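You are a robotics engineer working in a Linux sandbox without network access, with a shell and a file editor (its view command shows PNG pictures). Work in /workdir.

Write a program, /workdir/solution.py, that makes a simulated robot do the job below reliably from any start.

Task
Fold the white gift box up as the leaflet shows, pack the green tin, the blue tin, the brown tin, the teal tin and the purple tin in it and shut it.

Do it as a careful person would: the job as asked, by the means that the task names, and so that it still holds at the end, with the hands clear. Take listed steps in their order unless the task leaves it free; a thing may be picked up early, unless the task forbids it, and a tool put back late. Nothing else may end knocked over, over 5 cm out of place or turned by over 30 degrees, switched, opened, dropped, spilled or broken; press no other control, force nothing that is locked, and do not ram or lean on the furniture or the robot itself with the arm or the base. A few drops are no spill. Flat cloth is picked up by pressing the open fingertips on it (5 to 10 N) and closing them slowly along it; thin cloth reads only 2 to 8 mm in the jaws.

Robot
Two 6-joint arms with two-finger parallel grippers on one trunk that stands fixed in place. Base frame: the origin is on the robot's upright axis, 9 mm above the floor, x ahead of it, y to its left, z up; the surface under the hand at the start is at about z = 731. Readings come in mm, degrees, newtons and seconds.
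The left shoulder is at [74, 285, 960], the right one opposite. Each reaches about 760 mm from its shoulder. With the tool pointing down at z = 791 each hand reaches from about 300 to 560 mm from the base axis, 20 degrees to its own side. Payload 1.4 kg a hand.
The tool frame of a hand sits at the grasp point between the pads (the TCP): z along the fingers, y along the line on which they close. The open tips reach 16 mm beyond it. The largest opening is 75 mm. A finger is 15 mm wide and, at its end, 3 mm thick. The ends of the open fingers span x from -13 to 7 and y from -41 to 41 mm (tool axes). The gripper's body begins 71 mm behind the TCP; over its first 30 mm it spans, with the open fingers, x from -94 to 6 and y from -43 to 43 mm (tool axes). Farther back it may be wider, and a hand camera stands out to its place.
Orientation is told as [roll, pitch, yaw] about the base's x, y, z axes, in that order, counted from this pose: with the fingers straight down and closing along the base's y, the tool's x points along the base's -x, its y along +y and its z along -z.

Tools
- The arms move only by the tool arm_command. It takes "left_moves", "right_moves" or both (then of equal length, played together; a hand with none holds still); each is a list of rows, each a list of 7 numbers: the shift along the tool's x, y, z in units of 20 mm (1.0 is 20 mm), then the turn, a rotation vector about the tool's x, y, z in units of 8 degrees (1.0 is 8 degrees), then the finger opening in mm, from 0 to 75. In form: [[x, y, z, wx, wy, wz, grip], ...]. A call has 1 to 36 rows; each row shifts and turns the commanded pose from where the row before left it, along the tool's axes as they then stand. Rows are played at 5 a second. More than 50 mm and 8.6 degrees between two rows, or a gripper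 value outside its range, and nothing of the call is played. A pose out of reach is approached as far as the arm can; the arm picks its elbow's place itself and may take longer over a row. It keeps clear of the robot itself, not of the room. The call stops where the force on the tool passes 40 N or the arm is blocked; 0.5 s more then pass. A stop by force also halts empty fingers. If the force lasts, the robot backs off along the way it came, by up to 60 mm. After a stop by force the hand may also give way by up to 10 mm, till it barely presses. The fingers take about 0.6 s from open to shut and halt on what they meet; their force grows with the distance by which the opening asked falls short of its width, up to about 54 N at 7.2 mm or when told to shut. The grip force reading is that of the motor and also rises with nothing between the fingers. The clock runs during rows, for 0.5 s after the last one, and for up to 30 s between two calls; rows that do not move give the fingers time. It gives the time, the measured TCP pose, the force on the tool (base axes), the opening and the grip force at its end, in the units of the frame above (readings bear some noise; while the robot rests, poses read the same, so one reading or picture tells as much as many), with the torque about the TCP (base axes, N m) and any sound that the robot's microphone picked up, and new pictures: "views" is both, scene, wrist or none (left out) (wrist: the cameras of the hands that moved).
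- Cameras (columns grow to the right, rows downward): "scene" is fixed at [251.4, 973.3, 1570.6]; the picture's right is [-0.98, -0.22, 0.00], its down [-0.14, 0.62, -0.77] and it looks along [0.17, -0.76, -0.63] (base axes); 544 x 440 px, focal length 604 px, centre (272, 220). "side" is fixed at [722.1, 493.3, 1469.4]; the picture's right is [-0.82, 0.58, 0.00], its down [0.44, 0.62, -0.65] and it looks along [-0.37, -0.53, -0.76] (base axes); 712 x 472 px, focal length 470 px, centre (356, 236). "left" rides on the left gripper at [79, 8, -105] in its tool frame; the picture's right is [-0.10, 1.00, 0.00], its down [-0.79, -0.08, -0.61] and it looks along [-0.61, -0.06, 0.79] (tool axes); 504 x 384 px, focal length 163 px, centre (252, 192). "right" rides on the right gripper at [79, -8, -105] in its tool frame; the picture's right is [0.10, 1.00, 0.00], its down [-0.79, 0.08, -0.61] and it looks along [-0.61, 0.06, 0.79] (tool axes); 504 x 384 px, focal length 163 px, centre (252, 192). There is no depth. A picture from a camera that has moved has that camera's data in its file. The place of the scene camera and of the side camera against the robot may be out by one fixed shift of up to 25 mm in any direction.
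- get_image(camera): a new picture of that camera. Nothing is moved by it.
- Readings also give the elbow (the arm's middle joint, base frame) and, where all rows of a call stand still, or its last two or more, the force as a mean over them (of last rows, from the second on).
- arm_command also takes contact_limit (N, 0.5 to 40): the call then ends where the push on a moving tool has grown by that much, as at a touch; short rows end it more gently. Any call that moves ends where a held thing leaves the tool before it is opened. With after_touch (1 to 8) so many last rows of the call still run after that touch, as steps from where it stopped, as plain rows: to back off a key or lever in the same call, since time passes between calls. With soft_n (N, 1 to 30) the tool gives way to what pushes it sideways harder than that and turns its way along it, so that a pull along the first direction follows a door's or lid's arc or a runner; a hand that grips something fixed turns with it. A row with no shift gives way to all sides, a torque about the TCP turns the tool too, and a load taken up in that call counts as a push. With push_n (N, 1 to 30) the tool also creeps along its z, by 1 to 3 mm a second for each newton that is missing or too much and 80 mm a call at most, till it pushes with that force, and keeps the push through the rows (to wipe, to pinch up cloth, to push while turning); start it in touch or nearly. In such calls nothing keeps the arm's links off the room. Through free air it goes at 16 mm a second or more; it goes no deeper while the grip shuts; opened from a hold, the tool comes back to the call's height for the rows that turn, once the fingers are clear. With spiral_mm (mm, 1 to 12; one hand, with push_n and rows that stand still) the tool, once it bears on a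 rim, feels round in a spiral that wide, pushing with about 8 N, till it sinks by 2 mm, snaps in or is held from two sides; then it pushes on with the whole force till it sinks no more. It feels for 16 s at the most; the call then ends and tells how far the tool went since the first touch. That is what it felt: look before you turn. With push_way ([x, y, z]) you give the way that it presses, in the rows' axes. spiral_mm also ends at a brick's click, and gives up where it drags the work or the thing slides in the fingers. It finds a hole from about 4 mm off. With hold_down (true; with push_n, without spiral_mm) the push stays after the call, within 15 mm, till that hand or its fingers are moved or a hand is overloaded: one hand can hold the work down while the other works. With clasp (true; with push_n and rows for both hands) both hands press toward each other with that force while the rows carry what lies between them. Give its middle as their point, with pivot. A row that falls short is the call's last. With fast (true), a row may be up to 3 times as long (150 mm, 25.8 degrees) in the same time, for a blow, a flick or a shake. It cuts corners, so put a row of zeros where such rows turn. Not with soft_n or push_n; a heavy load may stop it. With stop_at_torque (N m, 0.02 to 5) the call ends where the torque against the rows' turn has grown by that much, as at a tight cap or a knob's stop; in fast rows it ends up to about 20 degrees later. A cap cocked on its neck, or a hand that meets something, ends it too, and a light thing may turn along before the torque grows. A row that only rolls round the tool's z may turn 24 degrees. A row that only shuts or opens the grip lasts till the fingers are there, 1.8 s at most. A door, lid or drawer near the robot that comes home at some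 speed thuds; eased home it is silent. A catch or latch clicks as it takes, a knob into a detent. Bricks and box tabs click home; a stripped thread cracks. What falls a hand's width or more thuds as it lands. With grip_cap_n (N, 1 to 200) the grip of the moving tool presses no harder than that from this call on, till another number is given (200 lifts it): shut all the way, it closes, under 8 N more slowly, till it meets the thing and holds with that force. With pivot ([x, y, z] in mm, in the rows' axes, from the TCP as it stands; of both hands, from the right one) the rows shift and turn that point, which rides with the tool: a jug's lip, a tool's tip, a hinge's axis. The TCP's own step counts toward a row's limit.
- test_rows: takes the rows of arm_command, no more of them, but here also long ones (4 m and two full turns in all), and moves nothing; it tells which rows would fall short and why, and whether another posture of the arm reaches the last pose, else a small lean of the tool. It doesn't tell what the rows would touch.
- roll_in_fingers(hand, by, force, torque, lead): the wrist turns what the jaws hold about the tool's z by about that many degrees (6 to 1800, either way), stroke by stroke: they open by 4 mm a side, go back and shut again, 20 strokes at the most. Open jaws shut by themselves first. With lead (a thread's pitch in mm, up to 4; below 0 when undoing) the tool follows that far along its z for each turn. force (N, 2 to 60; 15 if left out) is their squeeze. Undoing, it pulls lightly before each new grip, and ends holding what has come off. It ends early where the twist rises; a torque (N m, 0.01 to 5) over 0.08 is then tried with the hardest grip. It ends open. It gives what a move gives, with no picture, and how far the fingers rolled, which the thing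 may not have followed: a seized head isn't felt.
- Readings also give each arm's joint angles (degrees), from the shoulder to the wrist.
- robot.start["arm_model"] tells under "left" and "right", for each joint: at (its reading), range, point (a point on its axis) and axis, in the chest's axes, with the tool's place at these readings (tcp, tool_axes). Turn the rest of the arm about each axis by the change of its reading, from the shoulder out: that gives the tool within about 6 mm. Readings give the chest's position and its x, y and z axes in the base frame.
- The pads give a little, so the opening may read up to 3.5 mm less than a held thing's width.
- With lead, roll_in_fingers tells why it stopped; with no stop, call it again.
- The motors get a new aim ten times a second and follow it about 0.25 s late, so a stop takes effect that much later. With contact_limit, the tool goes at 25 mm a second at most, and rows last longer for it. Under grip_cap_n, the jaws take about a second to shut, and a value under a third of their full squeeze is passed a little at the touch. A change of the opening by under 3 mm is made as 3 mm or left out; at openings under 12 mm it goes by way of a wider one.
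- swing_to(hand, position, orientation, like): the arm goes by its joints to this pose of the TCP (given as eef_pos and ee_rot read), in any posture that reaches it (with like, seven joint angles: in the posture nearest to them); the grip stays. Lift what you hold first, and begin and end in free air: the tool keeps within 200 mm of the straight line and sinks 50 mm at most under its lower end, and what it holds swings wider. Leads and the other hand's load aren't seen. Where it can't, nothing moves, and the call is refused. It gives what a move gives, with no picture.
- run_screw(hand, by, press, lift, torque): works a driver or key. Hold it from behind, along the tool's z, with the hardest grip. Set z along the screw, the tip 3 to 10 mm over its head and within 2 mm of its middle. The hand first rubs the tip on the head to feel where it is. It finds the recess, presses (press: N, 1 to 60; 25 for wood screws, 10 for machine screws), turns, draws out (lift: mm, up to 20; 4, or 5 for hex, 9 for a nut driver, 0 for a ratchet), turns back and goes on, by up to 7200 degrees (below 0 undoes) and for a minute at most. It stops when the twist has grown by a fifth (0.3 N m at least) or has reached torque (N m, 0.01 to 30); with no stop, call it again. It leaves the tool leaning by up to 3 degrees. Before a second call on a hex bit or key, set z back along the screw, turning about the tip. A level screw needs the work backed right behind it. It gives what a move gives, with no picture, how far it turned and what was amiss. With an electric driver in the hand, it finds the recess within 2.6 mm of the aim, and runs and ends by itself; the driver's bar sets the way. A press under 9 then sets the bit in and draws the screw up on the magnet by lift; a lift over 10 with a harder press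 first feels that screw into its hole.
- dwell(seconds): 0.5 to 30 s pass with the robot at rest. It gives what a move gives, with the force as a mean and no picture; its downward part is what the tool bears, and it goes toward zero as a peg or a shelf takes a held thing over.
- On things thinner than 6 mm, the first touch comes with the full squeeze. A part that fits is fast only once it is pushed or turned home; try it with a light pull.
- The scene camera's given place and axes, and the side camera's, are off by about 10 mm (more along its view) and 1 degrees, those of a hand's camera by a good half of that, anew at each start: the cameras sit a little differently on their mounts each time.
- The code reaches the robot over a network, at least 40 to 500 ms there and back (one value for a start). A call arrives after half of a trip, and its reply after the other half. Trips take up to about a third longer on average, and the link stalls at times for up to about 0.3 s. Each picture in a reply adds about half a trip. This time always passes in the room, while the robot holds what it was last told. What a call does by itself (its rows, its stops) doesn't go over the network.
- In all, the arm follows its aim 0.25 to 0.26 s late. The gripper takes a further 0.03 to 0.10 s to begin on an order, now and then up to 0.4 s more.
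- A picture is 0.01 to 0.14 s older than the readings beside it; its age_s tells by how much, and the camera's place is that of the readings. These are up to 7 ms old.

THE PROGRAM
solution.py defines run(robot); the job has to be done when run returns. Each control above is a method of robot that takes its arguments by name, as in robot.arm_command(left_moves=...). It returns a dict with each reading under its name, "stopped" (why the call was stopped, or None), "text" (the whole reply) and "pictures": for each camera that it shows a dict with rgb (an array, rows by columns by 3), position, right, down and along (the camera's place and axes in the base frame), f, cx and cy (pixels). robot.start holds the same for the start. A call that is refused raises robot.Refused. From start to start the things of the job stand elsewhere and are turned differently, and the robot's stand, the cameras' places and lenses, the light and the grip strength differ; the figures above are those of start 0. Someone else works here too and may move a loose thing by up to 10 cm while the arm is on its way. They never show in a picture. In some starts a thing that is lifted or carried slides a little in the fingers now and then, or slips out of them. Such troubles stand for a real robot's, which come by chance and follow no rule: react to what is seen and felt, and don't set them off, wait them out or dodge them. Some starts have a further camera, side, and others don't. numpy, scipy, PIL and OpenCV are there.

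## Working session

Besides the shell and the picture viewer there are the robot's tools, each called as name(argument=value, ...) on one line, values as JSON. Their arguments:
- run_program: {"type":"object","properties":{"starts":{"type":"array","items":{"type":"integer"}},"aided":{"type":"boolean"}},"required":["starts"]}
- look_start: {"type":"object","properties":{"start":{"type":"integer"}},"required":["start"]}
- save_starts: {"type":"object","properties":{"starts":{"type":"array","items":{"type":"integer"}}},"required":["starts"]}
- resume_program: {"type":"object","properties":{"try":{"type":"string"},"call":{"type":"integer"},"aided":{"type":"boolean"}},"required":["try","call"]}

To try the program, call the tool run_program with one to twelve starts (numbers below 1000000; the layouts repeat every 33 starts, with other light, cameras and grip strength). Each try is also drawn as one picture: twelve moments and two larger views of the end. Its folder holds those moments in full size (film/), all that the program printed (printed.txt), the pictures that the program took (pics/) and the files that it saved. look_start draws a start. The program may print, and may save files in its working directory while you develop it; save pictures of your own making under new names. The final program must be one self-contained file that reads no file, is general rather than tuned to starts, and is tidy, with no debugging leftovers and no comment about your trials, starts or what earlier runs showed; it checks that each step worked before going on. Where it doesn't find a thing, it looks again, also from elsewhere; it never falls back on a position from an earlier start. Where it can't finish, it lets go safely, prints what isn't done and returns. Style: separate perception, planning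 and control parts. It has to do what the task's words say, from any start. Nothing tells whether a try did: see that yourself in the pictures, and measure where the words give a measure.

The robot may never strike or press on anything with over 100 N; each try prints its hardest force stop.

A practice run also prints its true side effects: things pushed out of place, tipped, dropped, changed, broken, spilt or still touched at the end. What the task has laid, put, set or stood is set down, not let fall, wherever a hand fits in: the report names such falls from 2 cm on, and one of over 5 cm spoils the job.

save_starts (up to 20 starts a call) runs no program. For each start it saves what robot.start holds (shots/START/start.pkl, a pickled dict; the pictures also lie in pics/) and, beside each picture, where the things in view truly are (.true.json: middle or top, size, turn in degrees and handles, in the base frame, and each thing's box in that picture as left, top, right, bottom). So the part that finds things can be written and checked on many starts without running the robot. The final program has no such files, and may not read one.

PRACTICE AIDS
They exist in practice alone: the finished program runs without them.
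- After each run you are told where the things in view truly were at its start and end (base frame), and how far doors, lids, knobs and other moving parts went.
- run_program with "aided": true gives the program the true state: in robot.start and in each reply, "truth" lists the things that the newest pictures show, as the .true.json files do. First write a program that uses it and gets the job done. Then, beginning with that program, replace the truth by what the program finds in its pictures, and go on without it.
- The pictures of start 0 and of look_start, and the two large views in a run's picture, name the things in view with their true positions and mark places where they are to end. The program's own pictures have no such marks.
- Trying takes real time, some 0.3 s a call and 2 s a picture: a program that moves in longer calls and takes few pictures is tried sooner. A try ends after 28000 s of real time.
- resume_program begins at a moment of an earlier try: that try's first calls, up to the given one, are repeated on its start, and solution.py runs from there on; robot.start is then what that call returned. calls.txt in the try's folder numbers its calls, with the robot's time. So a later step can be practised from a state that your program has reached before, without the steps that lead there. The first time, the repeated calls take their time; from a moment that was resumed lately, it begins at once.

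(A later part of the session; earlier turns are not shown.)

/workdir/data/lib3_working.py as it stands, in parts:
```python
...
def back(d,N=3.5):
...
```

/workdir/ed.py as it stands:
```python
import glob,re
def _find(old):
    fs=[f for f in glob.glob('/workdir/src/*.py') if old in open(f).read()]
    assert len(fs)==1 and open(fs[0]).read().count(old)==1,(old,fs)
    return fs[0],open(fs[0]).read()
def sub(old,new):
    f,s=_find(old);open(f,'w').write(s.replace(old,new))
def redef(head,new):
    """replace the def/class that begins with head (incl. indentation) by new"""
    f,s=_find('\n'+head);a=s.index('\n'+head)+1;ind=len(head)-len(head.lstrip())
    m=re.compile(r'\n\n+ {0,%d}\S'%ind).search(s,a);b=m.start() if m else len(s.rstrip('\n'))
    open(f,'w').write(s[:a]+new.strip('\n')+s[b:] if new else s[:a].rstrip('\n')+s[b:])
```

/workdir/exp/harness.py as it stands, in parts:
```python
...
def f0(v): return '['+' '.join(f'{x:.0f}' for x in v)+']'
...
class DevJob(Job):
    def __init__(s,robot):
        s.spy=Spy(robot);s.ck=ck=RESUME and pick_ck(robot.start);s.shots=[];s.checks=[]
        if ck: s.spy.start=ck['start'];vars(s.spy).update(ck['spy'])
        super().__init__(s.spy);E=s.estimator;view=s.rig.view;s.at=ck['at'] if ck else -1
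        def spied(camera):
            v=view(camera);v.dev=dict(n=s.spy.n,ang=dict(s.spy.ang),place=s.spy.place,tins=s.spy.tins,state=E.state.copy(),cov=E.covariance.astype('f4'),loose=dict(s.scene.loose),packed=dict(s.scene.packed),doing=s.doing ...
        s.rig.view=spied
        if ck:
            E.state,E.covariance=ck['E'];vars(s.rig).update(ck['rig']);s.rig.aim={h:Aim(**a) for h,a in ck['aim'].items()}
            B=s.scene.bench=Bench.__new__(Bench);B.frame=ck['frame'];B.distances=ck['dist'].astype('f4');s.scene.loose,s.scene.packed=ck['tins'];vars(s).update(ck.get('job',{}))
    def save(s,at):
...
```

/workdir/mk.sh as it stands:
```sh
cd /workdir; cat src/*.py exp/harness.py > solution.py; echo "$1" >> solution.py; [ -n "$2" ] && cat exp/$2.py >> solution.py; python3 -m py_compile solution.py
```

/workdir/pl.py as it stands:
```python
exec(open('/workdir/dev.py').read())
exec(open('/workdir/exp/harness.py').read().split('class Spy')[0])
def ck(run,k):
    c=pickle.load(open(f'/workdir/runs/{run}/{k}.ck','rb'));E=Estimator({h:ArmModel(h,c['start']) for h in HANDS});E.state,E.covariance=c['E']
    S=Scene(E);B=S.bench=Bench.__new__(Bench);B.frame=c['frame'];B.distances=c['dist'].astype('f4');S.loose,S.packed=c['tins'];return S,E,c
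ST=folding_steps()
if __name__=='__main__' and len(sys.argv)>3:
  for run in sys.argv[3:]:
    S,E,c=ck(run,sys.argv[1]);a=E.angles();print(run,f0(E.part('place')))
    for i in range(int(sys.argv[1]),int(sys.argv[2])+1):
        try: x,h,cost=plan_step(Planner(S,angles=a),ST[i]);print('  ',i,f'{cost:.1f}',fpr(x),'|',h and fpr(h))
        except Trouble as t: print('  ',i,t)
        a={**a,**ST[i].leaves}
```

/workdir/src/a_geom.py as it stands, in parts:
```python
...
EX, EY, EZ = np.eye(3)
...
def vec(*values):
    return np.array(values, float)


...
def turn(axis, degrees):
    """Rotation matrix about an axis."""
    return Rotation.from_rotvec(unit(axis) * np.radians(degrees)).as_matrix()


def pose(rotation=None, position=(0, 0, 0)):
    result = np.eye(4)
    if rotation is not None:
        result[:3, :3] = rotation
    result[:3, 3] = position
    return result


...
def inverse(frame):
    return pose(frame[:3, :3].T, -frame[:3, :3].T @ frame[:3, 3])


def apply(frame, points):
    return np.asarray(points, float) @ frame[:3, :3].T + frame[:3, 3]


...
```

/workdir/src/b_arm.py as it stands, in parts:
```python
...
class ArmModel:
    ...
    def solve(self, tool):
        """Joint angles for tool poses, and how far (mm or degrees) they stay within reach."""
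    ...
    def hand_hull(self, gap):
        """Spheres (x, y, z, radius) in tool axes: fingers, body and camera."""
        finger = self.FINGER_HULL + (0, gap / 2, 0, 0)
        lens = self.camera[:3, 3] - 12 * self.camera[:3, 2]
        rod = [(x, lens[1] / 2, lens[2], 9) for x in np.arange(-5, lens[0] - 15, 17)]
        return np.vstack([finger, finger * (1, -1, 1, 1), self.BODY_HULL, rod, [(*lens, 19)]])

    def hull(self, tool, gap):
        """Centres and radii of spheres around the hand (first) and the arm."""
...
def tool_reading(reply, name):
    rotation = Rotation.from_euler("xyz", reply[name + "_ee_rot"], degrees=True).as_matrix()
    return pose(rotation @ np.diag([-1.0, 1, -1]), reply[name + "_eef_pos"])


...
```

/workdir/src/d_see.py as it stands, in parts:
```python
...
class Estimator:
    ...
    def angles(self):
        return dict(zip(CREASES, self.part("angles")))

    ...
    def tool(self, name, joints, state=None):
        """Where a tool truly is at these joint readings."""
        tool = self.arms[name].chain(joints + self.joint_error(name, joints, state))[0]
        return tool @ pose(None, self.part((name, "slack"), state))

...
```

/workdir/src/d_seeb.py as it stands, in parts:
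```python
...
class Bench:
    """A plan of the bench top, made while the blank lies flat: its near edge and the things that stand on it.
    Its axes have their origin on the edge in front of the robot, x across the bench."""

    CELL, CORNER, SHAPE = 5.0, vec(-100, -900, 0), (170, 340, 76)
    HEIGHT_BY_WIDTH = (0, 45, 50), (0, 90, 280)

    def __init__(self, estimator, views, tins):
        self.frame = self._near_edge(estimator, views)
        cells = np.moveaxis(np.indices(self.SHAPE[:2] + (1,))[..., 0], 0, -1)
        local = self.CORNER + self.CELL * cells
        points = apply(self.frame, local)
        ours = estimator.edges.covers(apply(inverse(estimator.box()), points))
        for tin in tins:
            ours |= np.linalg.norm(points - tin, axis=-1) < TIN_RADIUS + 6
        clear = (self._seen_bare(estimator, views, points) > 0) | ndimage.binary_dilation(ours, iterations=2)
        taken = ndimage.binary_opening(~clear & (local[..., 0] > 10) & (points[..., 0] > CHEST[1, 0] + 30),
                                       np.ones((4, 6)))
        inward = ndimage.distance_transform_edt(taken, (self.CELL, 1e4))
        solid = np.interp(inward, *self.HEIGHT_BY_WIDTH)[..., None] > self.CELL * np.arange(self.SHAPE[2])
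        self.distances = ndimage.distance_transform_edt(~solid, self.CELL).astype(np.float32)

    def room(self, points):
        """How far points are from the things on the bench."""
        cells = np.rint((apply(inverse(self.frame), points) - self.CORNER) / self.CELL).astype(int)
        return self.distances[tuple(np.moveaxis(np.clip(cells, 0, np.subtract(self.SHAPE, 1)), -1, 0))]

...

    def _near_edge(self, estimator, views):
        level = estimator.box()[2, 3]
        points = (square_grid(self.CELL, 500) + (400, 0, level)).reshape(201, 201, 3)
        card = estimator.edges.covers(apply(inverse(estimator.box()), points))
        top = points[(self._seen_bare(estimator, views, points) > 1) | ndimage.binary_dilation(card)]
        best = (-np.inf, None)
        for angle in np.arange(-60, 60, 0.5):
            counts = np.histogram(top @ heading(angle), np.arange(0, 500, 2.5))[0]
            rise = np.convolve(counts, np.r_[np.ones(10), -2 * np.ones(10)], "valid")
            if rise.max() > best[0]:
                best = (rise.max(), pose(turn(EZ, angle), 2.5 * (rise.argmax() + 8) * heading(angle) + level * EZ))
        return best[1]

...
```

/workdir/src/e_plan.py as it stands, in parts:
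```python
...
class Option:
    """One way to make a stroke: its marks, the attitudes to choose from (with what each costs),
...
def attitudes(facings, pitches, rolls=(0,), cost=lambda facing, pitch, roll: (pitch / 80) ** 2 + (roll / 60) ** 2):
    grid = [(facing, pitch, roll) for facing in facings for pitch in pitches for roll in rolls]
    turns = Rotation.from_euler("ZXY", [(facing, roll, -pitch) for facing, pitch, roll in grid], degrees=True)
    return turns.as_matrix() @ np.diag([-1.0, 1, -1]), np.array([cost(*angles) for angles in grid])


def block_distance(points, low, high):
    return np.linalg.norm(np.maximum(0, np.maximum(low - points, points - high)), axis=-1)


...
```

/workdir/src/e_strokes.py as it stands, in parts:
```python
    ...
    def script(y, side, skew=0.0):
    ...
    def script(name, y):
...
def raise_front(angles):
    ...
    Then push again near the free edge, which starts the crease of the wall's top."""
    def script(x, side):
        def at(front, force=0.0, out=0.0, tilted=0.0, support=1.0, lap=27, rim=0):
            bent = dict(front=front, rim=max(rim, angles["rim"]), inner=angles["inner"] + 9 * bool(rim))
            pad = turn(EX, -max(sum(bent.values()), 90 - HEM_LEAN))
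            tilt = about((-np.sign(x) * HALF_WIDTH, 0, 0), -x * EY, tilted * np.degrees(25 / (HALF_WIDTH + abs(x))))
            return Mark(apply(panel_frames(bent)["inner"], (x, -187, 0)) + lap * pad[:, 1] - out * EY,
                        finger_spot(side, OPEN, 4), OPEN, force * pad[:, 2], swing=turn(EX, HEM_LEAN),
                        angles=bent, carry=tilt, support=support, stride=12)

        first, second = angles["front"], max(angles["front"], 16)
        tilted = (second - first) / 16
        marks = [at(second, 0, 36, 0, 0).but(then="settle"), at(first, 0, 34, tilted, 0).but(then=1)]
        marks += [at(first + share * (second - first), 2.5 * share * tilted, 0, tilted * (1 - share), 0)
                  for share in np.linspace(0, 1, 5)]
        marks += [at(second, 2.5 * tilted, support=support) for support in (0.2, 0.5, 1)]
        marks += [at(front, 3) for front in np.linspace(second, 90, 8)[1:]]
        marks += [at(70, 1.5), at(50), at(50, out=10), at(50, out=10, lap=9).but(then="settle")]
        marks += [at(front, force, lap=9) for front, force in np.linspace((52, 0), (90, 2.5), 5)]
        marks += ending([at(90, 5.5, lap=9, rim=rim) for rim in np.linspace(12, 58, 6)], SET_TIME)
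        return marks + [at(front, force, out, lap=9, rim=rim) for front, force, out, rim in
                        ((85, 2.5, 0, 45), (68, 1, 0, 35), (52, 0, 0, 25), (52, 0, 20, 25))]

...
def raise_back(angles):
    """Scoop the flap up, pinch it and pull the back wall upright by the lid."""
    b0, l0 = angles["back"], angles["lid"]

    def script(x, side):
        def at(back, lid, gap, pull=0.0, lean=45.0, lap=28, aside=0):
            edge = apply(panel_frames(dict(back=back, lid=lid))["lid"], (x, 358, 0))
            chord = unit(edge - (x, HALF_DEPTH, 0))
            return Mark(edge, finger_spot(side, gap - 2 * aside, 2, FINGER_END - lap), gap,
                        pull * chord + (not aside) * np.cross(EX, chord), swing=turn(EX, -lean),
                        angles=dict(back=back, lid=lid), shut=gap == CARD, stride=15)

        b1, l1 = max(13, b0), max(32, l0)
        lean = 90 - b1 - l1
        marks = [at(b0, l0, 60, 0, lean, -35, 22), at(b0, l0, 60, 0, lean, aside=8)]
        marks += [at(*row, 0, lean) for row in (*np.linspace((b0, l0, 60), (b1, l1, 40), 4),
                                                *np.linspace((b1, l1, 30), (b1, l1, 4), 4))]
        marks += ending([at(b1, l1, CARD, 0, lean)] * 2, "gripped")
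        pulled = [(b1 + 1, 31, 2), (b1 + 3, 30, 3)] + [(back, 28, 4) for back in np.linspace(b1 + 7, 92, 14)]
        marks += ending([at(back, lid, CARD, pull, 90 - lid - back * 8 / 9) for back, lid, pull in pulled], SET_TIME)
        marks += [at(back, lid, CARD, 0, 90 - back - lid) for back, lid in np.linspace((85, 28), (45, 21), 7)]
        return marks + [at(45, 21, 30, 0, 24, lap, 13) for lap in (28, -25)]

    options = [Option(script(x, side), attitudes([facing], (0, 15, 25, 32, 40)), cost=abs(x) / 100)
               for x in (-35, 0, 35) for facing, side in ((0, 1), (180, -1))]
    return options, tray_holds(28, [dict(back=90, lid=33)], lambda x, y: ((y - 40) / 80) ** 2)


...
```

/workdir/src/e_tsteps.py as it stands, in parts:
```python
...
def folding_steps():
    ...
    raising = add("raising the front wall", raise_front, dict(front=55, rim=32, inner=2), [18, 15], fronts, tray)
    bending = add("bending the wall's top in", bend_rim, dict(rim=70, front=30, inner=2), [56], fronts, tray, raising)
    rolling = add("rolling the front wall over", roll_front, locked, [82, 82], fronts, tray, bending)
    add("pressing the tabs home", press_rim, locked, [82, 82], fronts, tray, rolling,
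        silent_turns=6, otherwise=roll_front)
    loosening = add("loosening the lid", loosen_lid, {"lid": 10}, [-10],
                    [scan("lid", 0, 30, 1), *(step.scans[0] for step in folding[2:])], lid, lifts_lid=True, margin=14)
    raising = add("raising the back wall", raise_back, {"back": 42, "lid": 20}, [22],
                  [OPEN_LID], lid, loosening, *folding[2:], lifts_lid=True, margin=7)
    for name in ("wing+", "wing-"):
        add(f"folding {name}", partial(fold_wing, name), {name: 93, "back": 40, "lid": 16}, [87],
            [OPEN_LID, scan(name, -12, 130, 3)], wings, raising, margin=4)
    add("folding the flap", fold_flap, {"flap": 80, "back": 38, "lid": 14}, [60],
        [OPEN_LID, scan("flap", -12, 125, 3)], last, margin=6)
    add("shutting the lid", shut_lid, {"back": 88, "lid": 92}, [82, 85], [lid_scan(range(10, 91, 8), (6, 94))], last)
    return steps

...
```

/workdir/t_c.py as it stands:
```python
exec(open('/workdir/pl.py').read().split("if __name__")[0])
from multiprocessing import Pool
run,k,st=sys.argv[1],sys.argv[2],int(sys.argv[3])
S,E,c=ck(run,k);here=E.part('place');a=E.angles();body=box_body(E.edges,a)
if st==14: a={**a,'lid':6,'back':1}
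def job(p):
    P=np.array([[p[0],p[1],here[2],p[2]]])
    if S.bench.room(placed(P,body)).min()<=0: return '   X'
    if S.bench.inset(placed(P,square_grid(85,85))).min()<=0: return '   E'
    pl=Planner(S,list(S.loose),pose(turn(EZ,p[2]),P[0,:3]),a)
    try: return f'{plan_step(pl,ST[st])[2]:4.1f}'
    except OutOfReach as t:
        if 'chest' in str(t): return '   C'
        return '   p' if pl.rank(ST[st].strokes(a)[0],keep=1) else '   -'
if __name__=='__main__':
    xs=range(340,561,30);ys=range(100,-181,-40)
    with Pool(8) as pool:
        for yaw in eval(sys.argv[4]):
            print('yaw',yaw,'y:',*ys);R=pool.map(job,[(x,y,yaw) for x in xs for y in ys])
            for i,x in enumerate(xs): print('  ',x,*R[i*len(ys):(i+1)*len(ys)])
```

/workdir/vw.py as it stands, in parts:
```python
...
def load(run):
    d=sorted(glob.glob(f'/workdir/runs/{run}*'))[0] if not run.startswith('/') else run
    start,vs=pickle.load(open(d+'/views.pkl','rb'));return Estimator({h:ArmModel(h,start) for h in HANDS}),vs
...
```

View /workdir/v/m.png

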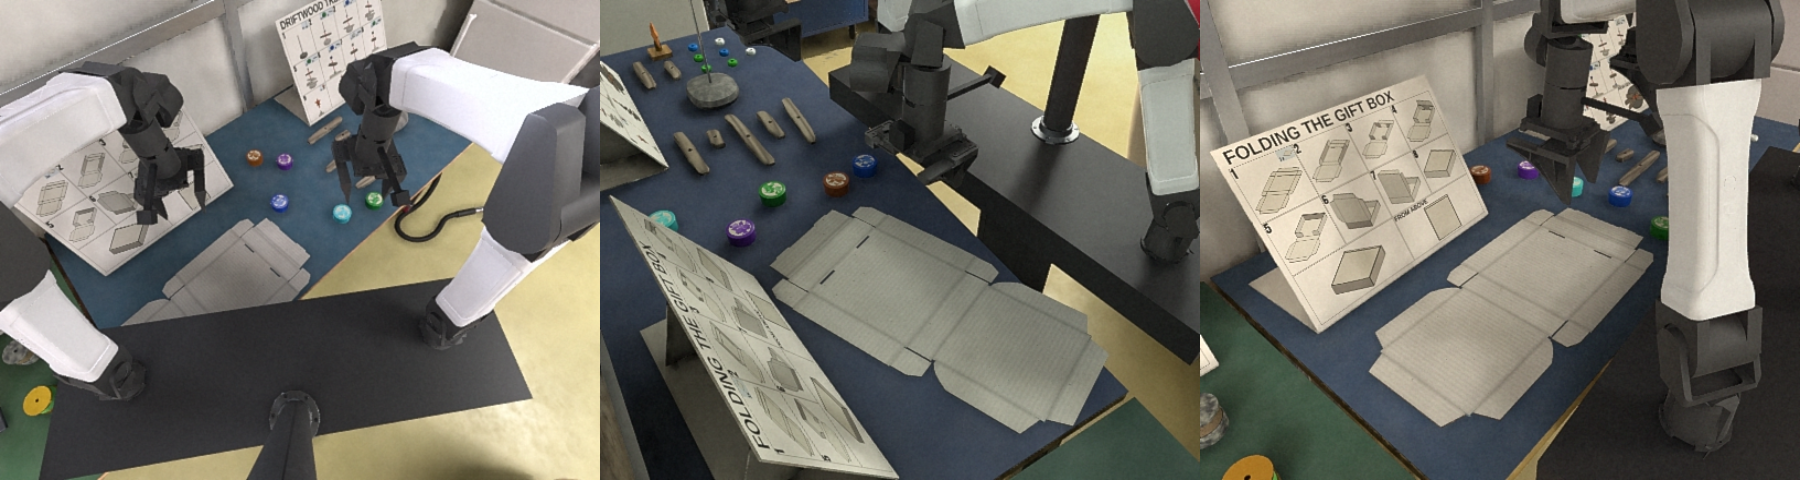

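```bash
cd /workdir && cp -r src src_bak_130 && python3 - <<'E'
exec(open('/workdir/ed.py').read())
sub('''        inward = ndimage.distance_transform_edt(taken, (self.CELL, 1e4))
        solid = np.interp(inward, *self.HEIGHT_BY_WIDTH)[..., None] > self.CELL * np.arange(self.SHAPE[2])
        self.distances = ndimage.distance_transform_edt(~solid, self.CELL).astype(np.float32)
''','''        solid = self._heights(taken)[..., None] > self.CELL * np.arange(self.SHAPE[2])
        self.distances = ndimage.distance_transform_edt(~solid, self.CELL).astype(np.float32)
''')
sub('''    HEIGHT_BY_WIDTH = (0, 45, 50), (0, 90, 280)
''','''    LOW, TALL = 90, 280
''')
sub('''    def _near_edge(self''','''    def _heights(self, taken):
        """Narrow things count as high as they are wide, broad ones as tall, and long ones as boards that lean back."""
        heights = 2 * ndimage.distance_transform_edt(taken, (self.CELL, 1e4))
        broad = heights > self.LOW
        boards = ndimage.binary_propagation(ndimage.binary_erosion(broad, np.ones((1, 36))), mask=broad)
        behind = self.CELL * np.cumsum(np.maximum.accumulate(boards), 0)
        return np.select([behind > 0, broad], [np.minimum(self.LOW + 2.3 * behind, self.TALL), self.TALL], heights)

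    def _near_edge(self''')
sub('''    """Scoop the flap up, pinch it and pull the back wall upright by the lid."""''',
'''    """Scoop the flap up, pinch it and pull the back wall upright by the lid.
    Where the arm doesn't reach that far, a part of the way gives it a better grip for a second pull."""''')
sub('''    def script(x, side):
        def at(back, lid, gap, pull''','''    def script(x, side, top, rest):
        def at(back, lid, gap, pull''')
sub('np.linspace(b1 + 7, 92, 14)','np.linspace(b1 + 7, top, 14)')
sub('''np.linspace((85, 28), (45, 21), 7)]
        return marks + [at(45, 21, 30, 0, 24, lap, 13) for lap in (28, -25)]
''','''np.linspace((top - 7, 28), (rest, 21), 7)]
        return marks + [at(rest, 21, 30, 0, 69 - rest, lap, 13) for lap in (28, -25)]
''')
sub('''    options = [Option(script(x, side), attitudes([facing], (0, 15, 25, 32, 40)), cost=abs(x) / 100)
               for x in (-35, 0, 35) for facing, side in ((0, 1), (180, -1))]
''','''    options = [Option(script(x, side, top, rest), attitudes([facing], (0, 8, 15, 25, 32, 40, 50, 60)),
                      cost=abs(x) / 100 + (92 - top) / 12)
               for x in (-35, 0, 35) for facing, side in ((0, 1), (180, -1))
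               for top, rest in ((92, 45), (72, 31), (56, 19)) if top > 90 or rest > b0 + 8]
''')
E
python3 - <<'E'
p='/workdir/pl.py';t=open(p).read()
t=t.replace("S.loose,S.packed=c['tins'];return","B.distances=ndimage.distance_transform_edt(~(B._heights(B.distances[...,0]==0)[...,None]>5*np.arange(76)),5).astype('f4');S.loose,S.packed=c['tins'];return")
open(p,'w').write(t)
p='/workdir/exp/harness.py';t=open(p).read()
t=t.replace("B.distances=ck['dist'].astype('f4');","B.distances=ndimage.distance_transform_edt(~(B._heights(ck['dist'][...,0]==0)[...,None]>5*np.arange(76)),5).astype('f4');")
open(p,'w').write(t)
E
python3 t_c.py 126_start267 14 14 "(6,10,14,20,30)"; python3 pl.py 13 17 121_start275 115_start209 126_start302
```

```text
yaw 6 y: 100 60 20 -20 -60 -100 -140 -180
   340    X    X    X    -    E    E    E    E
   370    X    X    X    X  4.2    E    E    E
   400    X    X    X    X    X  3.0    E    E
   430    X    X    X    X    X    X  3.1    X
   460    X    X    X    X    X    X    X    X
   490    X    X    X    X    X    X    X    X
   520    X    X    X    X    X    X    X    X
   550    X    X    X    X    X    X    X    X
yaw 10 y: 100 60 20 -20 -60 -100 -140 -180
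   340    X    X    X    -    E    E    E    E
   370    X    X    X    X  7.0    E    E    E
   400    X    X    X    X    X  3.2  3.7    X
   430    X    X    X    X    X    X  3.7    X
   460    X    X    X    X    X    X    X    X
   490    X    X    X    X    X    X    X    X
   520    X    X    X    X    X    X    X    X
   550    X    X    X    X    X    X    X    X
yaw 14 y: 100 60 20 -20 -60 -100 -140 -180
   340    X    X    C    C    C    E    E    E
   370    X    X    X    - 10.2  4.5    E    E
   400    X    X    X    X  5.0  4.2  3.9    E
   430    X    X    X    X    X  3.9  3.7    X
   460    X    X    X    X    X    X  3.7    X
   490    X    X    X    X    X    X    X    X
   520    X    X    X    X    X    X    X    X
   550    X    X    X    X    X    X    X    X
yaw 20 y: 100 60 20 -20 -60 -100 -140 -180
   340    X    C    C    C    C    E    E    E
   370    X    X    C    C    C    C    E    E
   400    X    X    X 13.3  7.9  4.6  4.3    E
   430    X    X    X    X  4.7  4.0  4.0    X
   460    X    X    X    X    X  3.8  3.9    X
   490    X    X    X    X    X    X    X    X
   520    X    X    X    X    X    X    X    X
   550    X    X    X    X    X    X    X    X
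yaw 30 y: 100 60 20 -20 -60 -100 -140 -180
   340    C    C    C    C    C    E    E    E
   370    C    C    C    C    C    C    E    E
   400    X    C    C    C    C    C    C    E
   430    X    X    -    -    -    -    -    -
   460    X    X    X  5.7  4.6  4.6  4.8    X
   490    X    X    X    X  4.2  4.3    X    X
   520    X    X    X    X    X  4.1    X    X
   550    X    X    X    X    X    X    X    X
121_start275 [369 21 745 15]
   13 0.3 l[0 372](-0,-0,-6) | r[0 35](-60,-0,0)
   14 3.9 l[35 355](0,15,-38) | r[0 10](-30,-0,25)
   15 the two hands can't get there together
   16 2.3 l[-110 213](-86,4,-3) trunk=0 | r[-45 -20](-0,-0,12)
   17 the two hands can't get there together
115_start209 [365 15 741 13]
   13 0.3 l[0 372](-0,-0,-6) | r[0 35](-60,-0,0)
   14 4.0 l[35 355](0,15,-38) | r[45 -20](-30,-0,12)
   15 the two hands can't get there together
   16 2.4 l[-110 213](-86,-1,-3) | r[-45 -45](-0,-0,0)
   17 the two hands can't get there together
126_start302 [393 50 735 -3]
   13 0.1 l[0 372](-0,15,-6) | r[0 35](-30,-0,12)
   14 2.8 l[0 355](-0,25,-38) | r[0 -20](-0,-0,25)
   15 the two hands can't get there together
   16 the two hands can't get there together
   17 0.3 l[0 239](-0,40,47) | r[-45 -20](-0,-0,12)
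```

```bash
cd /workdir && python3 - <<'E'
exec(open('/workdir/ed.py').read())
sub('''    options = [Option(script(x, side, top, rest), attitudes([facing], (0, 8, 15, 25, 32, 40, 50, 60)),
                      cost=abs(x) / 100 + (92 - top) / 12)
               for x in (-35, 0, 35) for facing, side in ((0, 1), (180, -1))
               for top, rest in ((92, 45), (72, 31), (56, 19)) if top > 90 or rest > b0 + 8]
''','''    pitches = (0, 8, 15, 25, 32, 40) + (50, 60) * int(b0 > 10)
    options = [Option(script(x, side, top, rest), attitudes([facing], pitches), cost=abs(x) / 100 + cost)
               for x in (-35, 0, 35) for facing, side in ((0, 1), (180, -1))
               for top, rest, cost in ((92, 45, 0), (78, 35, 3), (60, 22, 3.8)) if not cost or rest > b0 + 8]
''')
E
python3 pl.py 13 14 121_start275 115_start209 126_start302; ./mk.sh "RESUME=[('126_start267',13)]"
```

```text
121_start275 [369 21 745 15]
   13 0.3 l[0 372](-0,-0,-6) | r[0 35](-60,-0,0)
   14 5.8 l[35 355](-0,15,-47) | r[45 -20](-30,-0,12)
115_start209 [365 15 741 13]
   13 0.3 l[0 372](-0,-0,-6) | r[0 35](-60,-0,0)
   14 5.9 l[0 355](-0,-0,-47) | r[45 -20](-30,-0,12)
126_start302 [393 50 735 -3]
   13 0.1 l[0 372](-0,15,-6) | r[0 35](-30,-0,12)
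   14 3.1 l[35 355](0,32,-24) other arm=1 | r[-45 -20](90,42,0)
```

resume_program(try="126_start267", call=626, aided=true)

```text
start 267: the program ran to its end; ended at 2474 s after 810 calls; force stops 1, the hardest at 50 N; side effects: none; picture: runs/131_start267/film.png
truly, at the start (base frame, mm): white gift box middle [254.0, 113.0, 746.0], turned 38.0 degrees; tin middle [441.0, -297.0, 758.0], turned 128.0 degrees; white gift box inside top [253.0, 115.0, 748.0], turned 38.0 degrees; tin middle [475.0, -26.0, 758.0], turned -108.0 degrees; tin middle [657.0, 33.0, 758.0], turned 108.0 degrees; tin middle [412.0, -196.0, 758.0], turned 58.0 degrees; tin middle [626.0, -59.0, 758.0], turned 35.0 degrees; white gift box right side middle [343.0, 183.0, 746.0], turned to 0.0 degrees (shut 90.0, open 0.0); white gift box right front ear middle [417.0, 88.0, 746.0], turned to -0.0 degrees (shut 90.0, open 0.0); white gift box right back ear middle [271.0, 275.0, 746.0], turned to 0.0 degrees (shut 90.0, open 0.0); leaflet middle [523.0, 333.0, 877.0], turned -55.0 degrees; white gift box front wall middle [327.0, 20.0, 746.0], turned to -0.0 degrees (shut 90.0, open 0.0); white gift box wall top middle [342.0, 1.0, 746.0], turned to -0.0 degrees (shut 90.0, open 0.0); white gift box back wall middle [181.0, 206.0, 746.0], turned to -0.0 degrees (shut 90.0, open 0.0); white gift box left front ear middle [239.0, -51.0, 746.0], turned to -0.0 degrees (shut 90.0, open 0.0); white gift box inner wall middle [357.0, -19.0, 746.0], turned to 0.0 degrees (shut 90.0, open 0.0)
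truly, at the end (base frame, mm): white gift box middle [428.0, 50.0, 746.0], turned 12.0 degrees; white gift box inside top [427.0, 51.0, 748.0], turned 12.0 degrees; leaflet middle [529.0, 337.0, 877.0], turned -55.0 degrees; white gift box back wall middle [407.0, 145.0, 768.0], turned to 87.8 degrees (shut 90.0, open 0.0); garage door panel middle [601.0, 572.0, 980.0], turned to -0.0 degrees (shut 0.0, open 88.0); driftwood stick middle [545.0, -340.0, 753.0], turned -59.0 degrees; white gift box lid middle [426.0, 56.0, 786.0], turned to 94.3 degrees (shut 90.0, open 0.0); white gift box right side middle [517.0, 69.0, 768.0], turned to 89.4 degrees (shut 90.0, open 0.0); white gift box left lid wing middle [342.0, 36.0, 769.0], turned to 91.9 degrees (shut 90.0, open 0.0); driftwood stick middle [603.0, -320.0, 753.0], turned -58.0 degrees; white gift box left side middle [338.0, 30.0, 768.0], turned to 89.4 degrees (shut 90.0, open 0.0); white gift box wall top middle [448.0, -42.0, 790.0], turned to 84.0 degrees (shut 90.0, open 0.0); driftwood stick middle [639.0, -265.0, 753.0], turned -54.0 degrees; white gift box front wall middle [449.0, -45.0, 768.0], turned to 89.3 degrees (shut 90.0, open 0.0); white gift box inner wall middle [447.0, -38.0, 769.0], turned to 95.0 degrees (shut 90.0, open 0.0); corroded spool middle [158.0, 599.0, 765.0], turned -146.0 degrees
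truly, parts that move: white gift box right side turns from 90 (shut) to 0 (open) degrees: 0 at the start, 0 to 137.4 on the way, 89.4 at the end; white gift box right front ear turns from 90 (shut) to 0 (open) degrees: -0 at the start, -6.2 to 136 on the way, 89.5 at the end; white gift box right back ear turns from 90 (shut) to 0 (open) degrees: 0 at the start, -6.2 to 138 on the way, 89.4 at the end; white gift box front wall turns from 90 (shut) to 0 (open) degrees: -0 at the start, -0 to 90.7 on the way, 89.3 at the end; white gift box wall top turns from 90 (shut) to 0 (open) degrees: -0 at the start, -0 to 116.6 on the way, 84 at the end; white gift box back wall turns from 90 (shut) to 0 (open) degrees: -0 at the start, -0 to 90.6 on the way, 87.8 at the end; white gift box left front ear turns from 90 (shut) to 0 (open) degrees: -0 at the start, -6.3 to 139.7 on the way, 89.5 at the end; white gift box inner wall turns from 90 (shut) to 0 (open) degrees: 0 at the start, 0 to 100.5 on the way, 95 at the end
                                                                                                                                                                                                                                                                                                                                                                                                                                                                                                                                                                                                                                                                                                                                                                                                                                                                                                                                                                                                                                                                                                                                                                                                                                                                                                                                                                                                                        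                                                                                                                                                                                                                                                                                                                                                                                                                                                                                                                                                                                                                                                                                                                                                                                                                                                                                                                                                                                                                                                                                                                                                                          .
```

```bash
cd /workdir && cut -c1-190 runs/131_start267/printed.txt | grep -v '^ *$' | head -120
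```

```text
13 loosening the lid #626
  goal [404 -120 6] []
    r[-92 -40](90,-0,0) #631 
  moved #647 box[403 -119 742 6] err[-0 2 -3 0] front ear+=81/90
    r[0 35](-60,-0,0) #650  -0.6
    l[0 372](-0,15,-6) #657  -1.1
  check #682 box[403 -119 742 6] err[-0 2 -3 0] front ear+=81/90 front ear-=97/90 lid=4/2
14 raising the back wall #682
  goal [443 -119 14] []
    r[-92 -40](90,-0,0) #687 
  moved #705 box[443 -119 742 14] err[0 4 -3 0] front ear+=81/90 front ear-=97/90
    r[0 10](-30,-0,25) #708  -1.1
   !! 717 ['stopped in row 12 (left hand): the force on the tool passed its limit at 50 N (the readings are from after the']
    l[0 358](-0,15,-47) #715 
raising the back wall: stopped in row 12 (left hand): the force on the tool passed its limit at 50 N (the readings are from after the stop); the commanded pose is now the measured one
  check #729 box[443 -120 742 14] err[1 3 -3 0] front ear+=81/90 front ear-=97/90 back=0/1 lid=3/2
  goal [433 -120 10] []
    r[-92 -40](90,-0,0) #732 
  moved #750 box[436 -124 742 11] err[0 2 -3 1] front ear+=81/90 front ear-=97/90
    r[0 35](-60,-0,0) #753  -1.0
    l[0 372](-0,15,-6) #760  -0.9
  check #787 box[436 -124 742 11] err[0 3 -3 1] front ear+=81/90 front ear-=97/90 lid=6/7
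  goal [406 -124 3] []
    r[-92 -40](90,-0,0) #790 
  moved #808 box[410 -129 742 2] err[0 3 -3 0] front ear+=81/90 front ear-=97/90
    r[0 10](-30,-0,25) #811  -1.4
    l[0 356](-0,40,-47) #818 
  check #837 box[410 -128 742 2] err[-0 4 -3 0] front ear+=81/90 front ear-=97/90 back=29/29 lid=11/28
15 folding wing+ #837
  goal [420 -8 34] []
    r[-92 0](90,-0,0) #840 
  moved #860 box[428 -16 742 33] err[-2 5 -3 0] front ear+=81/90 front ear-=97/90
    r[-45 10](-60,-0,0) #863  -0.2
    l[110 254](-93,32,4) #870 
  check #897 box[430 -18 742 33] err[0 3 -3 0] front ear+=81/90 front ear-=97/90 back=19/21 lid=12/10 wing+=76/75
  goal [400 102 17] []
    r[-92 -40](90,-0,0) #900 
  moved #920 box[403 100 742 17] err[-1 3 -3 0] front ear+=81/90 front ear-=97/90
    r[-45 -20](-60,-0,25) #923  0.1
    l[0 324](-0,40,-24) #930 
  check #949 box[404 105 742 17] err[-3 4 -3 0] front ear+=81/90 front ear-=97/90 back=44/41 lid=9/12
  goal [404 45 41] []
    r[-92 -40](90,-0,0) #954 
  moved #974 box[404 53 742 41] err[-2 4 -3 1] front ear+=81/90 front ear-=97/90
    r[-45 10](-30,-0,12) #977  -0.6
    l[92 200](-94,16,3) #984 
  check #1011 box[405 53 742 41] err[-1 4 -3 1] front ear+=81/90 front ear-=97/90 back=39/38 lid=11/12 wing+=96/94
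16 folding wing- #1011
  goal [405 -27 41] []
    r[-92 -40](-90,-0,0) #1014 
  moved #1034 box[405 -25 742 41] err[-1 3 -3 1] front ear+=81/90 front ear-=97/90
    r[-45 10](-90,-0,12) #1037  -0.7
    l[-110 226](-86,15,-3) #1044 
  check #1071 box[405 -27 741 41] err[-1 1 -4 1] front ear+=81/90 front ear-=97/90 back=34/34 lid=11/12 wing-=87/89
    r[-45 10](-60,-0,0) #1074  0.1
    l[-89 222](-87,20,-3) #1081 
  check #1108 box[405 -27 742 41] err[-1 1 -3 1] front ear+=81/90 front ear-=97/90 back=34/34 lid=10/11 wing-=91/93
17 folding the flap #1108
  goal [405 13 1] []
    r[-92 0](90,-0,0) #1111 
  moved #1129 box[403 10 742 3] err[-2 2 -3 1] front ear+=81/90 front ear-=97/90
    r[0 -45](-0,-0,12) #1134  -0.5
    l[0 270](-0,30,36) #1141 
  check #1164 box[403 10 742 3] err[-1 2 -3 1] front ear+=81/90 front ear-=97/90 back=29/30 lid=13/12 flap=5/79
    r[0 -45](-0,-0,12) #1169  -0.7
    l[0 279](0,20,33) #1176 
  check #1203 box[404 10 742 3] err[-1 3 -3 1] front ear+=81/90 front ear-=97/90 back=25/23 lid=10/12 flap=73/80
18 pack #1203
  tins gr[448 -295]e7 br[659 41]e8 pu[630 -52]e8 te[493 -362]e5 bl[577 3]e15
    r[26 -311](-45,15,0) #1206 [-46 -44 3]
     green packed [-48 -41 3] e3
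    l[171 -27](-30,30,0) #1234 [-46 48 3]
     blue packed [-46 49 3] e3
   !! 1272 ['stopped in row 4 (right hand): the held thing left the tool; the commanded pose is now the measured one']
    r[69 -373](-0,15,0) #1260 [0 2 3]
packing the teal tin: stopped in row 4 (right hand): the held thing left the tool; the commanded pose is now the measured one
    r[224 -74](30,42,0) #1285 [0 2 3]
     purple packed [-2 2 3] e6
    l[259 16](-70,42,0) #1313 [46 -44 3]
     brown packed [45 -40 3] e1
    r[73 -372](45,15,0) #1341 [46 48 3]
     teal packed [45 50 3] e4
  check #1364 box[402 10 742 3] err[-2 3 -3 -0] front ear+=81/90 front ear-=97/90 back=25/23 lid=10/12
19 shutting the lid #1364
shutting the lid: the left hand has no room
  check #1368 box[402 9 742 3] err[-2 2 -3 -0] front ear+=81/90 front ear-=97/90 back=21/23 lid=15/12
  goal [422 69 15] []
    l[92 0](-90,15,0) #1371 
  moved #1389 box[416 65 742 15] err[-3 3 -3 1] front ear+=81/90 front ear-=97/90
    l[0 275](12,30,-50) #1397 
     miss [2.  0.9 0.1]
     miss [2.8 2.8 3.4]
     miss [3.6 4.3 3.9]
    r[0 4](-0,30,-4) #1402 
  check #1436 box[427 53 742 13] err[-1 3 -3 1] front ear+=81/90 front ear-=97/90 back ear+=82/89 back ear-=80/89 back=88/88 lid=92/94 flap=74/86
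END 1439s 383M cpu 339s calls 1436 views 148 every row is in reach
```

```bash
cd /workdir && cat > leaf.py <<'E'
import pickle,sys,glob,numpy as np
for run in sorted(sum([glob.glob(f'/workdir/runs/{p}*') for p in sys.argv[1:]],[])):
    last=None;s=''
    try: calls=pickle.load(open(run+'/calls.pkl','rb'))
    except Exception: continue
    for n,k,kw,r in calls:
        for t in r.get('truth',[]):
            if t['name']=='leaflet':
                p=(*t['centre'],t['yaw'])
                if p!=last: s+=f' #{n}{p}';last=p
    print(run[14:],s[:400])
E
python3 leaf.py 131 126 121 115; python3 - <<'E'
import pickle
for n,k,kw,r in pickle.load(open('/workdir/runs/131_start267/calls.pkl','rb')):
    if 713<=n<=720 and 'left_eef_pos' in r: print(n,k,r['left_eef_pos'],r['left_ee_rot'],r['left_contact_force'],r['left_wrist_torque'],r['left_joint angles'],r['left_elbow'],r['left_finger_gap'],r['stopped'])
E
python3 vw.py 131_start267 714 716
```

```text
115_start201  #998(780.0, 239.0, 881.0, -100.0) #1083(663.0, -518.0, 881.0, -101.0)
115_start202  #40(685.0, 189.0, 863.0, -91.0)
115_start204  #22(722.0, 412.0, 882.0, -84.0)
115_start209  #14(527.0, 378.0, 876.0, -56.0) #1160(910.0, -230.0, 876.0, -60.0) #1214(527.0, 378.0, 876.0, -56.0)
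115_start214  #22(800.0, 112.0, 876.0, -101.0)
115_start216  #22(691.0, 391.0, 874.0, -70.0)
115_start219  #24(746.0, -30.0, 866.0, -101.0)
115_start223  #1025(764.0, 204.0, 880.0, -98.0)
115_start226  #22(802.0, 245.0, 869.0, -94.0)
115_start229  #588(638.0, 474.0, 874.0, -75.0)
121_start267  #16(523.0, 333.0, 877.0, -55.0)
121_start270  #22(722.0, 412.0, 870.0, -84.0)
121_start272  #764(811.0, 45.0, 871.0, -100.0)
121_start273  #2(721.0, 309.0, 874.0, -91.0) #893(724.0, 309.0, 874.0, -91.0)
121_start275  #14(527.0, 378.0, 879.0, -56.0) #1077(910.0, -230.0, 879.0, -60.0) #1115(527.0, 378.0, 879.0, -56.0)
121_start279  #22(717.0, 249.0, 877.0, -90.0) #1130(803.0, -529.0, 877.0, -85.0)
121_start282  #22(691.0, 391.0, 868.0, -70.0)
121_start285  #24(747.0, -30.0, 879.0, -101.0)
121_start292  #22(802.0, 245.0, 873.0, -94.0)
121_start295  #309(638.0, 474.0, 875.0, -75.0)
126_start267  #14(523.0, 333.0, 877.0, -55.0)
126_start302  #22(673.0, 189.0, 870.0, -90.0)
126_start309  #22(696.0, 189.0, 877.0, -103.0) #585(610.0, -583.0, 877.0, -99.0) #797(696.0, 189.0, 877.0, -103.0) #823(610.0, -583.0, 877.0, -99.0) #902(696.0, 189.0, 877.0, -103.0) #934(610.0, -583.0, 877.0, -99.0)
126_start311  #40(653.0, 199.0, 876.0, -91.0) #978(650.0, 736.0, 876.0, -88.0)
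126_start317  #22(642.0, 66.0, 869.0, -94.0)
126_start320  #60(640.0, 158.0, 866.0, -96.0) #1261(592.0, -616.0, 866.0, -99.0)
126_start321  #22(668.0, 292.0, 877.0, -87.0) #1074(696.0, -493.0, 877.0, -89.0)
126_start322  #985(689.0, -610.0, 878.0, -98.0) #1009(764.0, 204.0, 878.0, -98.0)
126_start324  #22(662.0, 410.0, 876.0, -77.0) #899(611.0, 405.0, 876.0, -90.0)
126_start327  #60(623.0, 361.0, 877.0, -79.0)
131_start267  #628(523.0, 333.0, 877.0, -55.0) #1199(529.0, 337.0, 877.0, -55.0)
714 arm_command [338.1, 258.1, 859.3] [-45.5, -13.8, 22.6] [2.5, 1.1, 1.3] [0.07, 0.05, 0.04] [-16.6, 5.6, 0.0, 140.5, 14.5, 46.2, 8.1] [104.0, 312.7, 1223.0] 59.8 None
717 arm_command [359.5, 224.3, 778.7] [-45.2, -10.6, 26.7] [-0.8, 1.1, 0.2] [0.06, 0.03, 0.04] [-8.5, 25.4, 0.0, 144.4, -16.2, 50.6, 23.4] [192.3, 320.0, 1199.0] 59.6 stopped in row 12 (left hand): the force on the tool passed its limit at 50 N (the readings are from after the stop); the commanded pose is now the measured one
719 arm_command [329.9, 264.2, 826.2] [-45.1, -10.7, 26.0] [0.6, -1.4, -2.3] [0.01, -0.02, 0.04] [-18.5, 11.5, 0.0, 144.2, 6.6, 46.8, 10.1] [129.0, 323.0, 1219.0] 59.8 None
```

View /workdir/runs/131_start267/film.png

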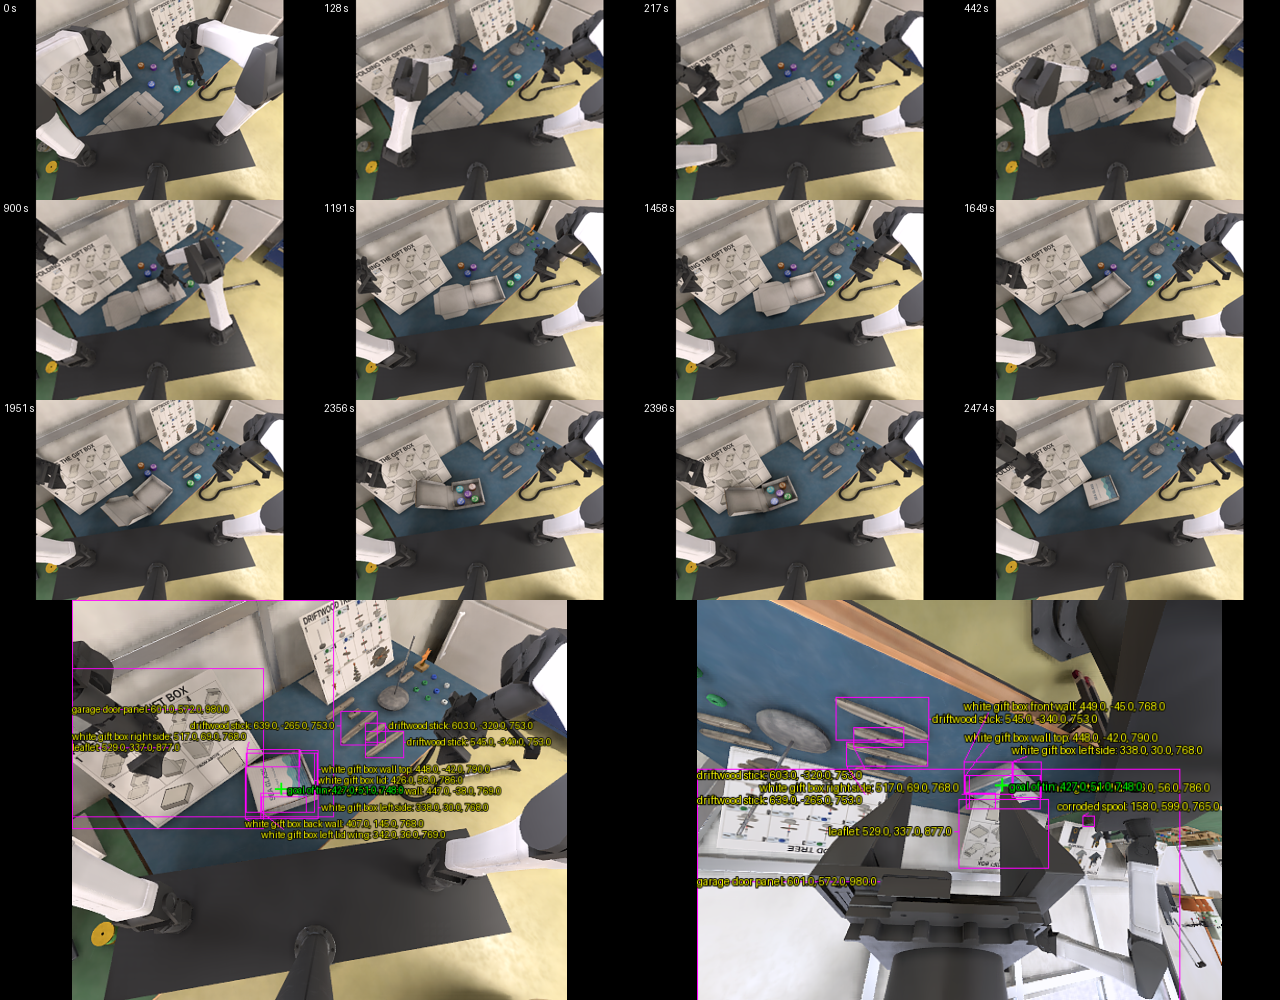

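```bash
cd /workdir && cat > t_l.py <<'E'
exec(open('/workdir/pl.py').read().split("if __name__")[0])
run=sys.argv[1]
calls=pickle.load(open(f'/workdir/runs/{run}/calls.pkl','rb'))
print([n for n,k,kw,r in calls if any(t['name']=='leaflet' for t in r.get('truth',[]))][-200::6])
S,E,c=ck(run,sys.argv[2])
L=[t for n,k,kw,r in calls for t in r.get('truth',[]) if t['name']=='leaflet'][0]
F=pose(turn(EZ,L['yaw']+90),(*L['centre'][:2],L['foot_top_z'][0]));print(L)
# model profile across the leaflet
for y in (-220,-200,-100,0,100,200,220):
    print(y,[next((x for x in range(-150,150,2) if S.bench.room(apply(F,(x,y,z)))<1),None) for z in (2,50,100,150,200,260)])
for n,k,kw,r in calls:
    if 'left_eef_pos' not in r: continue
    a=E.arms['left'];T=E.tool('left',a.solve(tool_reading(r,'left'))[0]);C,R=a.hull(T,r['left_finger_gap']);P=apply(inverse(F),C)
    Q=(P-(-96,0,0))@turn(EY,30);d=block_distance(Q,vec(0,-210,0),vec(5,210,305))-R
    if d.min()<12: print(n,f'{d.min():.0f}',d.argmin(),len(a.hand_hull(0)),R[d.argmin()],f0(P[d.argmin()]),f'model {(S.bench.room(C)-np.minimum(R,42)).min():.0f}')
E
python3 t_l.py 131_start267 17
```

```text
[679, 687, 699, 707, 731, 742, 750, 789, 800, 808, 837, 860, 899, 910, 920, 951, 974, 1026, 1034, 1104, 1125, 1160, 1199, 1206, 1231, 1266, 1277, 1285, 1310, 1360, 1366, 1388, 1396, 1435]
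{'name': 'leaflet', 'centre': [523.0, 333.0, 877.0], 'size': [420.0, 193.0, 265.0], 'yaw': -55.0, 'tilt': 0, 'foot_top_z': [745.0, 1010.0]}
-220 [142, None, None, None, None, None]
-200 [-90, -70, -44, -24, 0, 26]
-100 [-92, -72, -46, -26, -2, 24]
0 [-92, -72, -48, -28, -2, 22]
100 [-94, -74, -50, -30, -4, 20]
200 [-96, -76, -52, -32, -6, 18]
220 [-86, -66, -42, -26, -2, 24]
```

```bash
cd /workdir && for r in runs/11[25]_start* runs/12[16]_start*; do sed -n '/^14 /,/^15 /p' $r/printed.txt | grep -o 'back=[-0-9/]* lid=[-0-9/]*' | tr '\n' ';' | cut -c1-60 | tr '\n' ' '; echo -n " | "; done; echo; for r in runs/11[25]_start* runs/12[16]_start*; do sed -n '/^13 /,/^14 /p' $r/printed.txt | grep -o ' lid=[-0-9/]*' | tr '\n' ';'; echo -n "|"; done
```

```text
back=41/42 lid=13/29;  | back=41/42 lid=14/30;  | back=42/42 lid=15/14;  | back=43/42 lid=12/13;  | back=41/42 lid=14/30;  | back=42/42 lid=11/29;  | back=42/42 lid=13/13;  | back=38/42 lid=24/35;  | back=41/42 lid=13/12;  | back=40/42 lid=15/13;  | back=41/42 lid=14/13;  | back=42/42 lid=15/14;  | back=40/42 lid=15/14;  | back=0/-0 lid=8/8;back=-0/-2 lid=8/9;back=-1/-2 lid=8/9;back  | back=39/42 lid=16/13;  | back=43/42 lid=13/14;  | back=45/42 lid=10/13;  | back=23/24 lid=43/43;  | back=42/42 lid=15/14;  | back=40/42 lid=15/13;  |  | back=43/42 lid=12/14;  | back=42/41 lid=11/12;  | back=42/42 lid=14/13;  | back=-1/-2 lid=4/5;back=42/42 lid=13/14;  | back=1/2 lid=-1/-1;back=42/42 lid=13/13;  | back=42/42 lid=14/14;  | back=44/42 lid=11/13;  | back=42/43 lid=17/16;  | back=41/42 lid=15/14;  | back=-0/1 lid=4/3;back=1/3 lid=6/5;back=1/3 lid=6/5;back=1/3  | back=38/42 lid=19/14;  | back=42/42 lid=15/14;  | back=43/42 lid=11/13;  | back=42/42 lid=12/13;  | back=45/42 lid=10/13;  | back=43/42 lid=12/12;  | back=41/42 lid=13/13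;  | back=41/42 lid=15/13;  | back=42/42 lid=13/13;  | 
 lid=3/2; lid=8/7;| lid=8/25;| lid=3/4; lid=9/9;| lid=8/7;| lid=8/24;| lid=8/-1;| lid=1/-1; lid=8/6;| lid=4/3;| lid=7/4;| lid=7/5;| lid=5/6;| lid=2/2; lid=9/9;| lid=6/4;| lid=1/1; lid=8/8;| lid=8/5;| lid=3/3; lid=8/8;| lid=7/6;| lid=0/-0; lid=9/8;| lid=3/3; lid=8/8;| lid=8/5;|| lid=7/6;| lid=6/4;| lid=7/6;| lid=5/5;| lid=-0/-1; lid=-0/-1;| lid=4/4; lid=8/8;| lid=4/4;| lid=0/-0; lid=10/10;| lid=8/8;| lid=4/-1;| lid=7/8;| lid=8/-0;| lid=7/4;| lid=7/5;| lid=8/6;| lid=7/5;| lid=8/-2;| lid=8/6;| lid=9/6;|
```

```bash
cd /workdir && python3 - <<'E'
exec(open('/workdir/ed.py').read())
sub('((92, 45, 0), (78, 35, 3), (60, 22, 3.8))','((92, 45, 0), (78, 39, 3), (60, 31, 3.8))')
sub('b0, l0 = angles["back"], angles["lid"]','b0, l0 = angles["back"], max(angles["lid"], 6.5 - 1.2 * angles["back"])')
sub('*folding[2:], lifts_lid=True, margin=7)','*folding[2:], lifts_lid=True, margin=10)')
E
./mk.sh "" && cp -r src src_bak_131 && python3 -c "
for s in (331,335,341,343,346,349,352,356,360,361): print(s,s%33,end='; ')"
```

```text
331 1; 335 5; 341 11; 343 13; 346 16; 349 19; 352 22; 356 26; 360 30; 361 31; 
```

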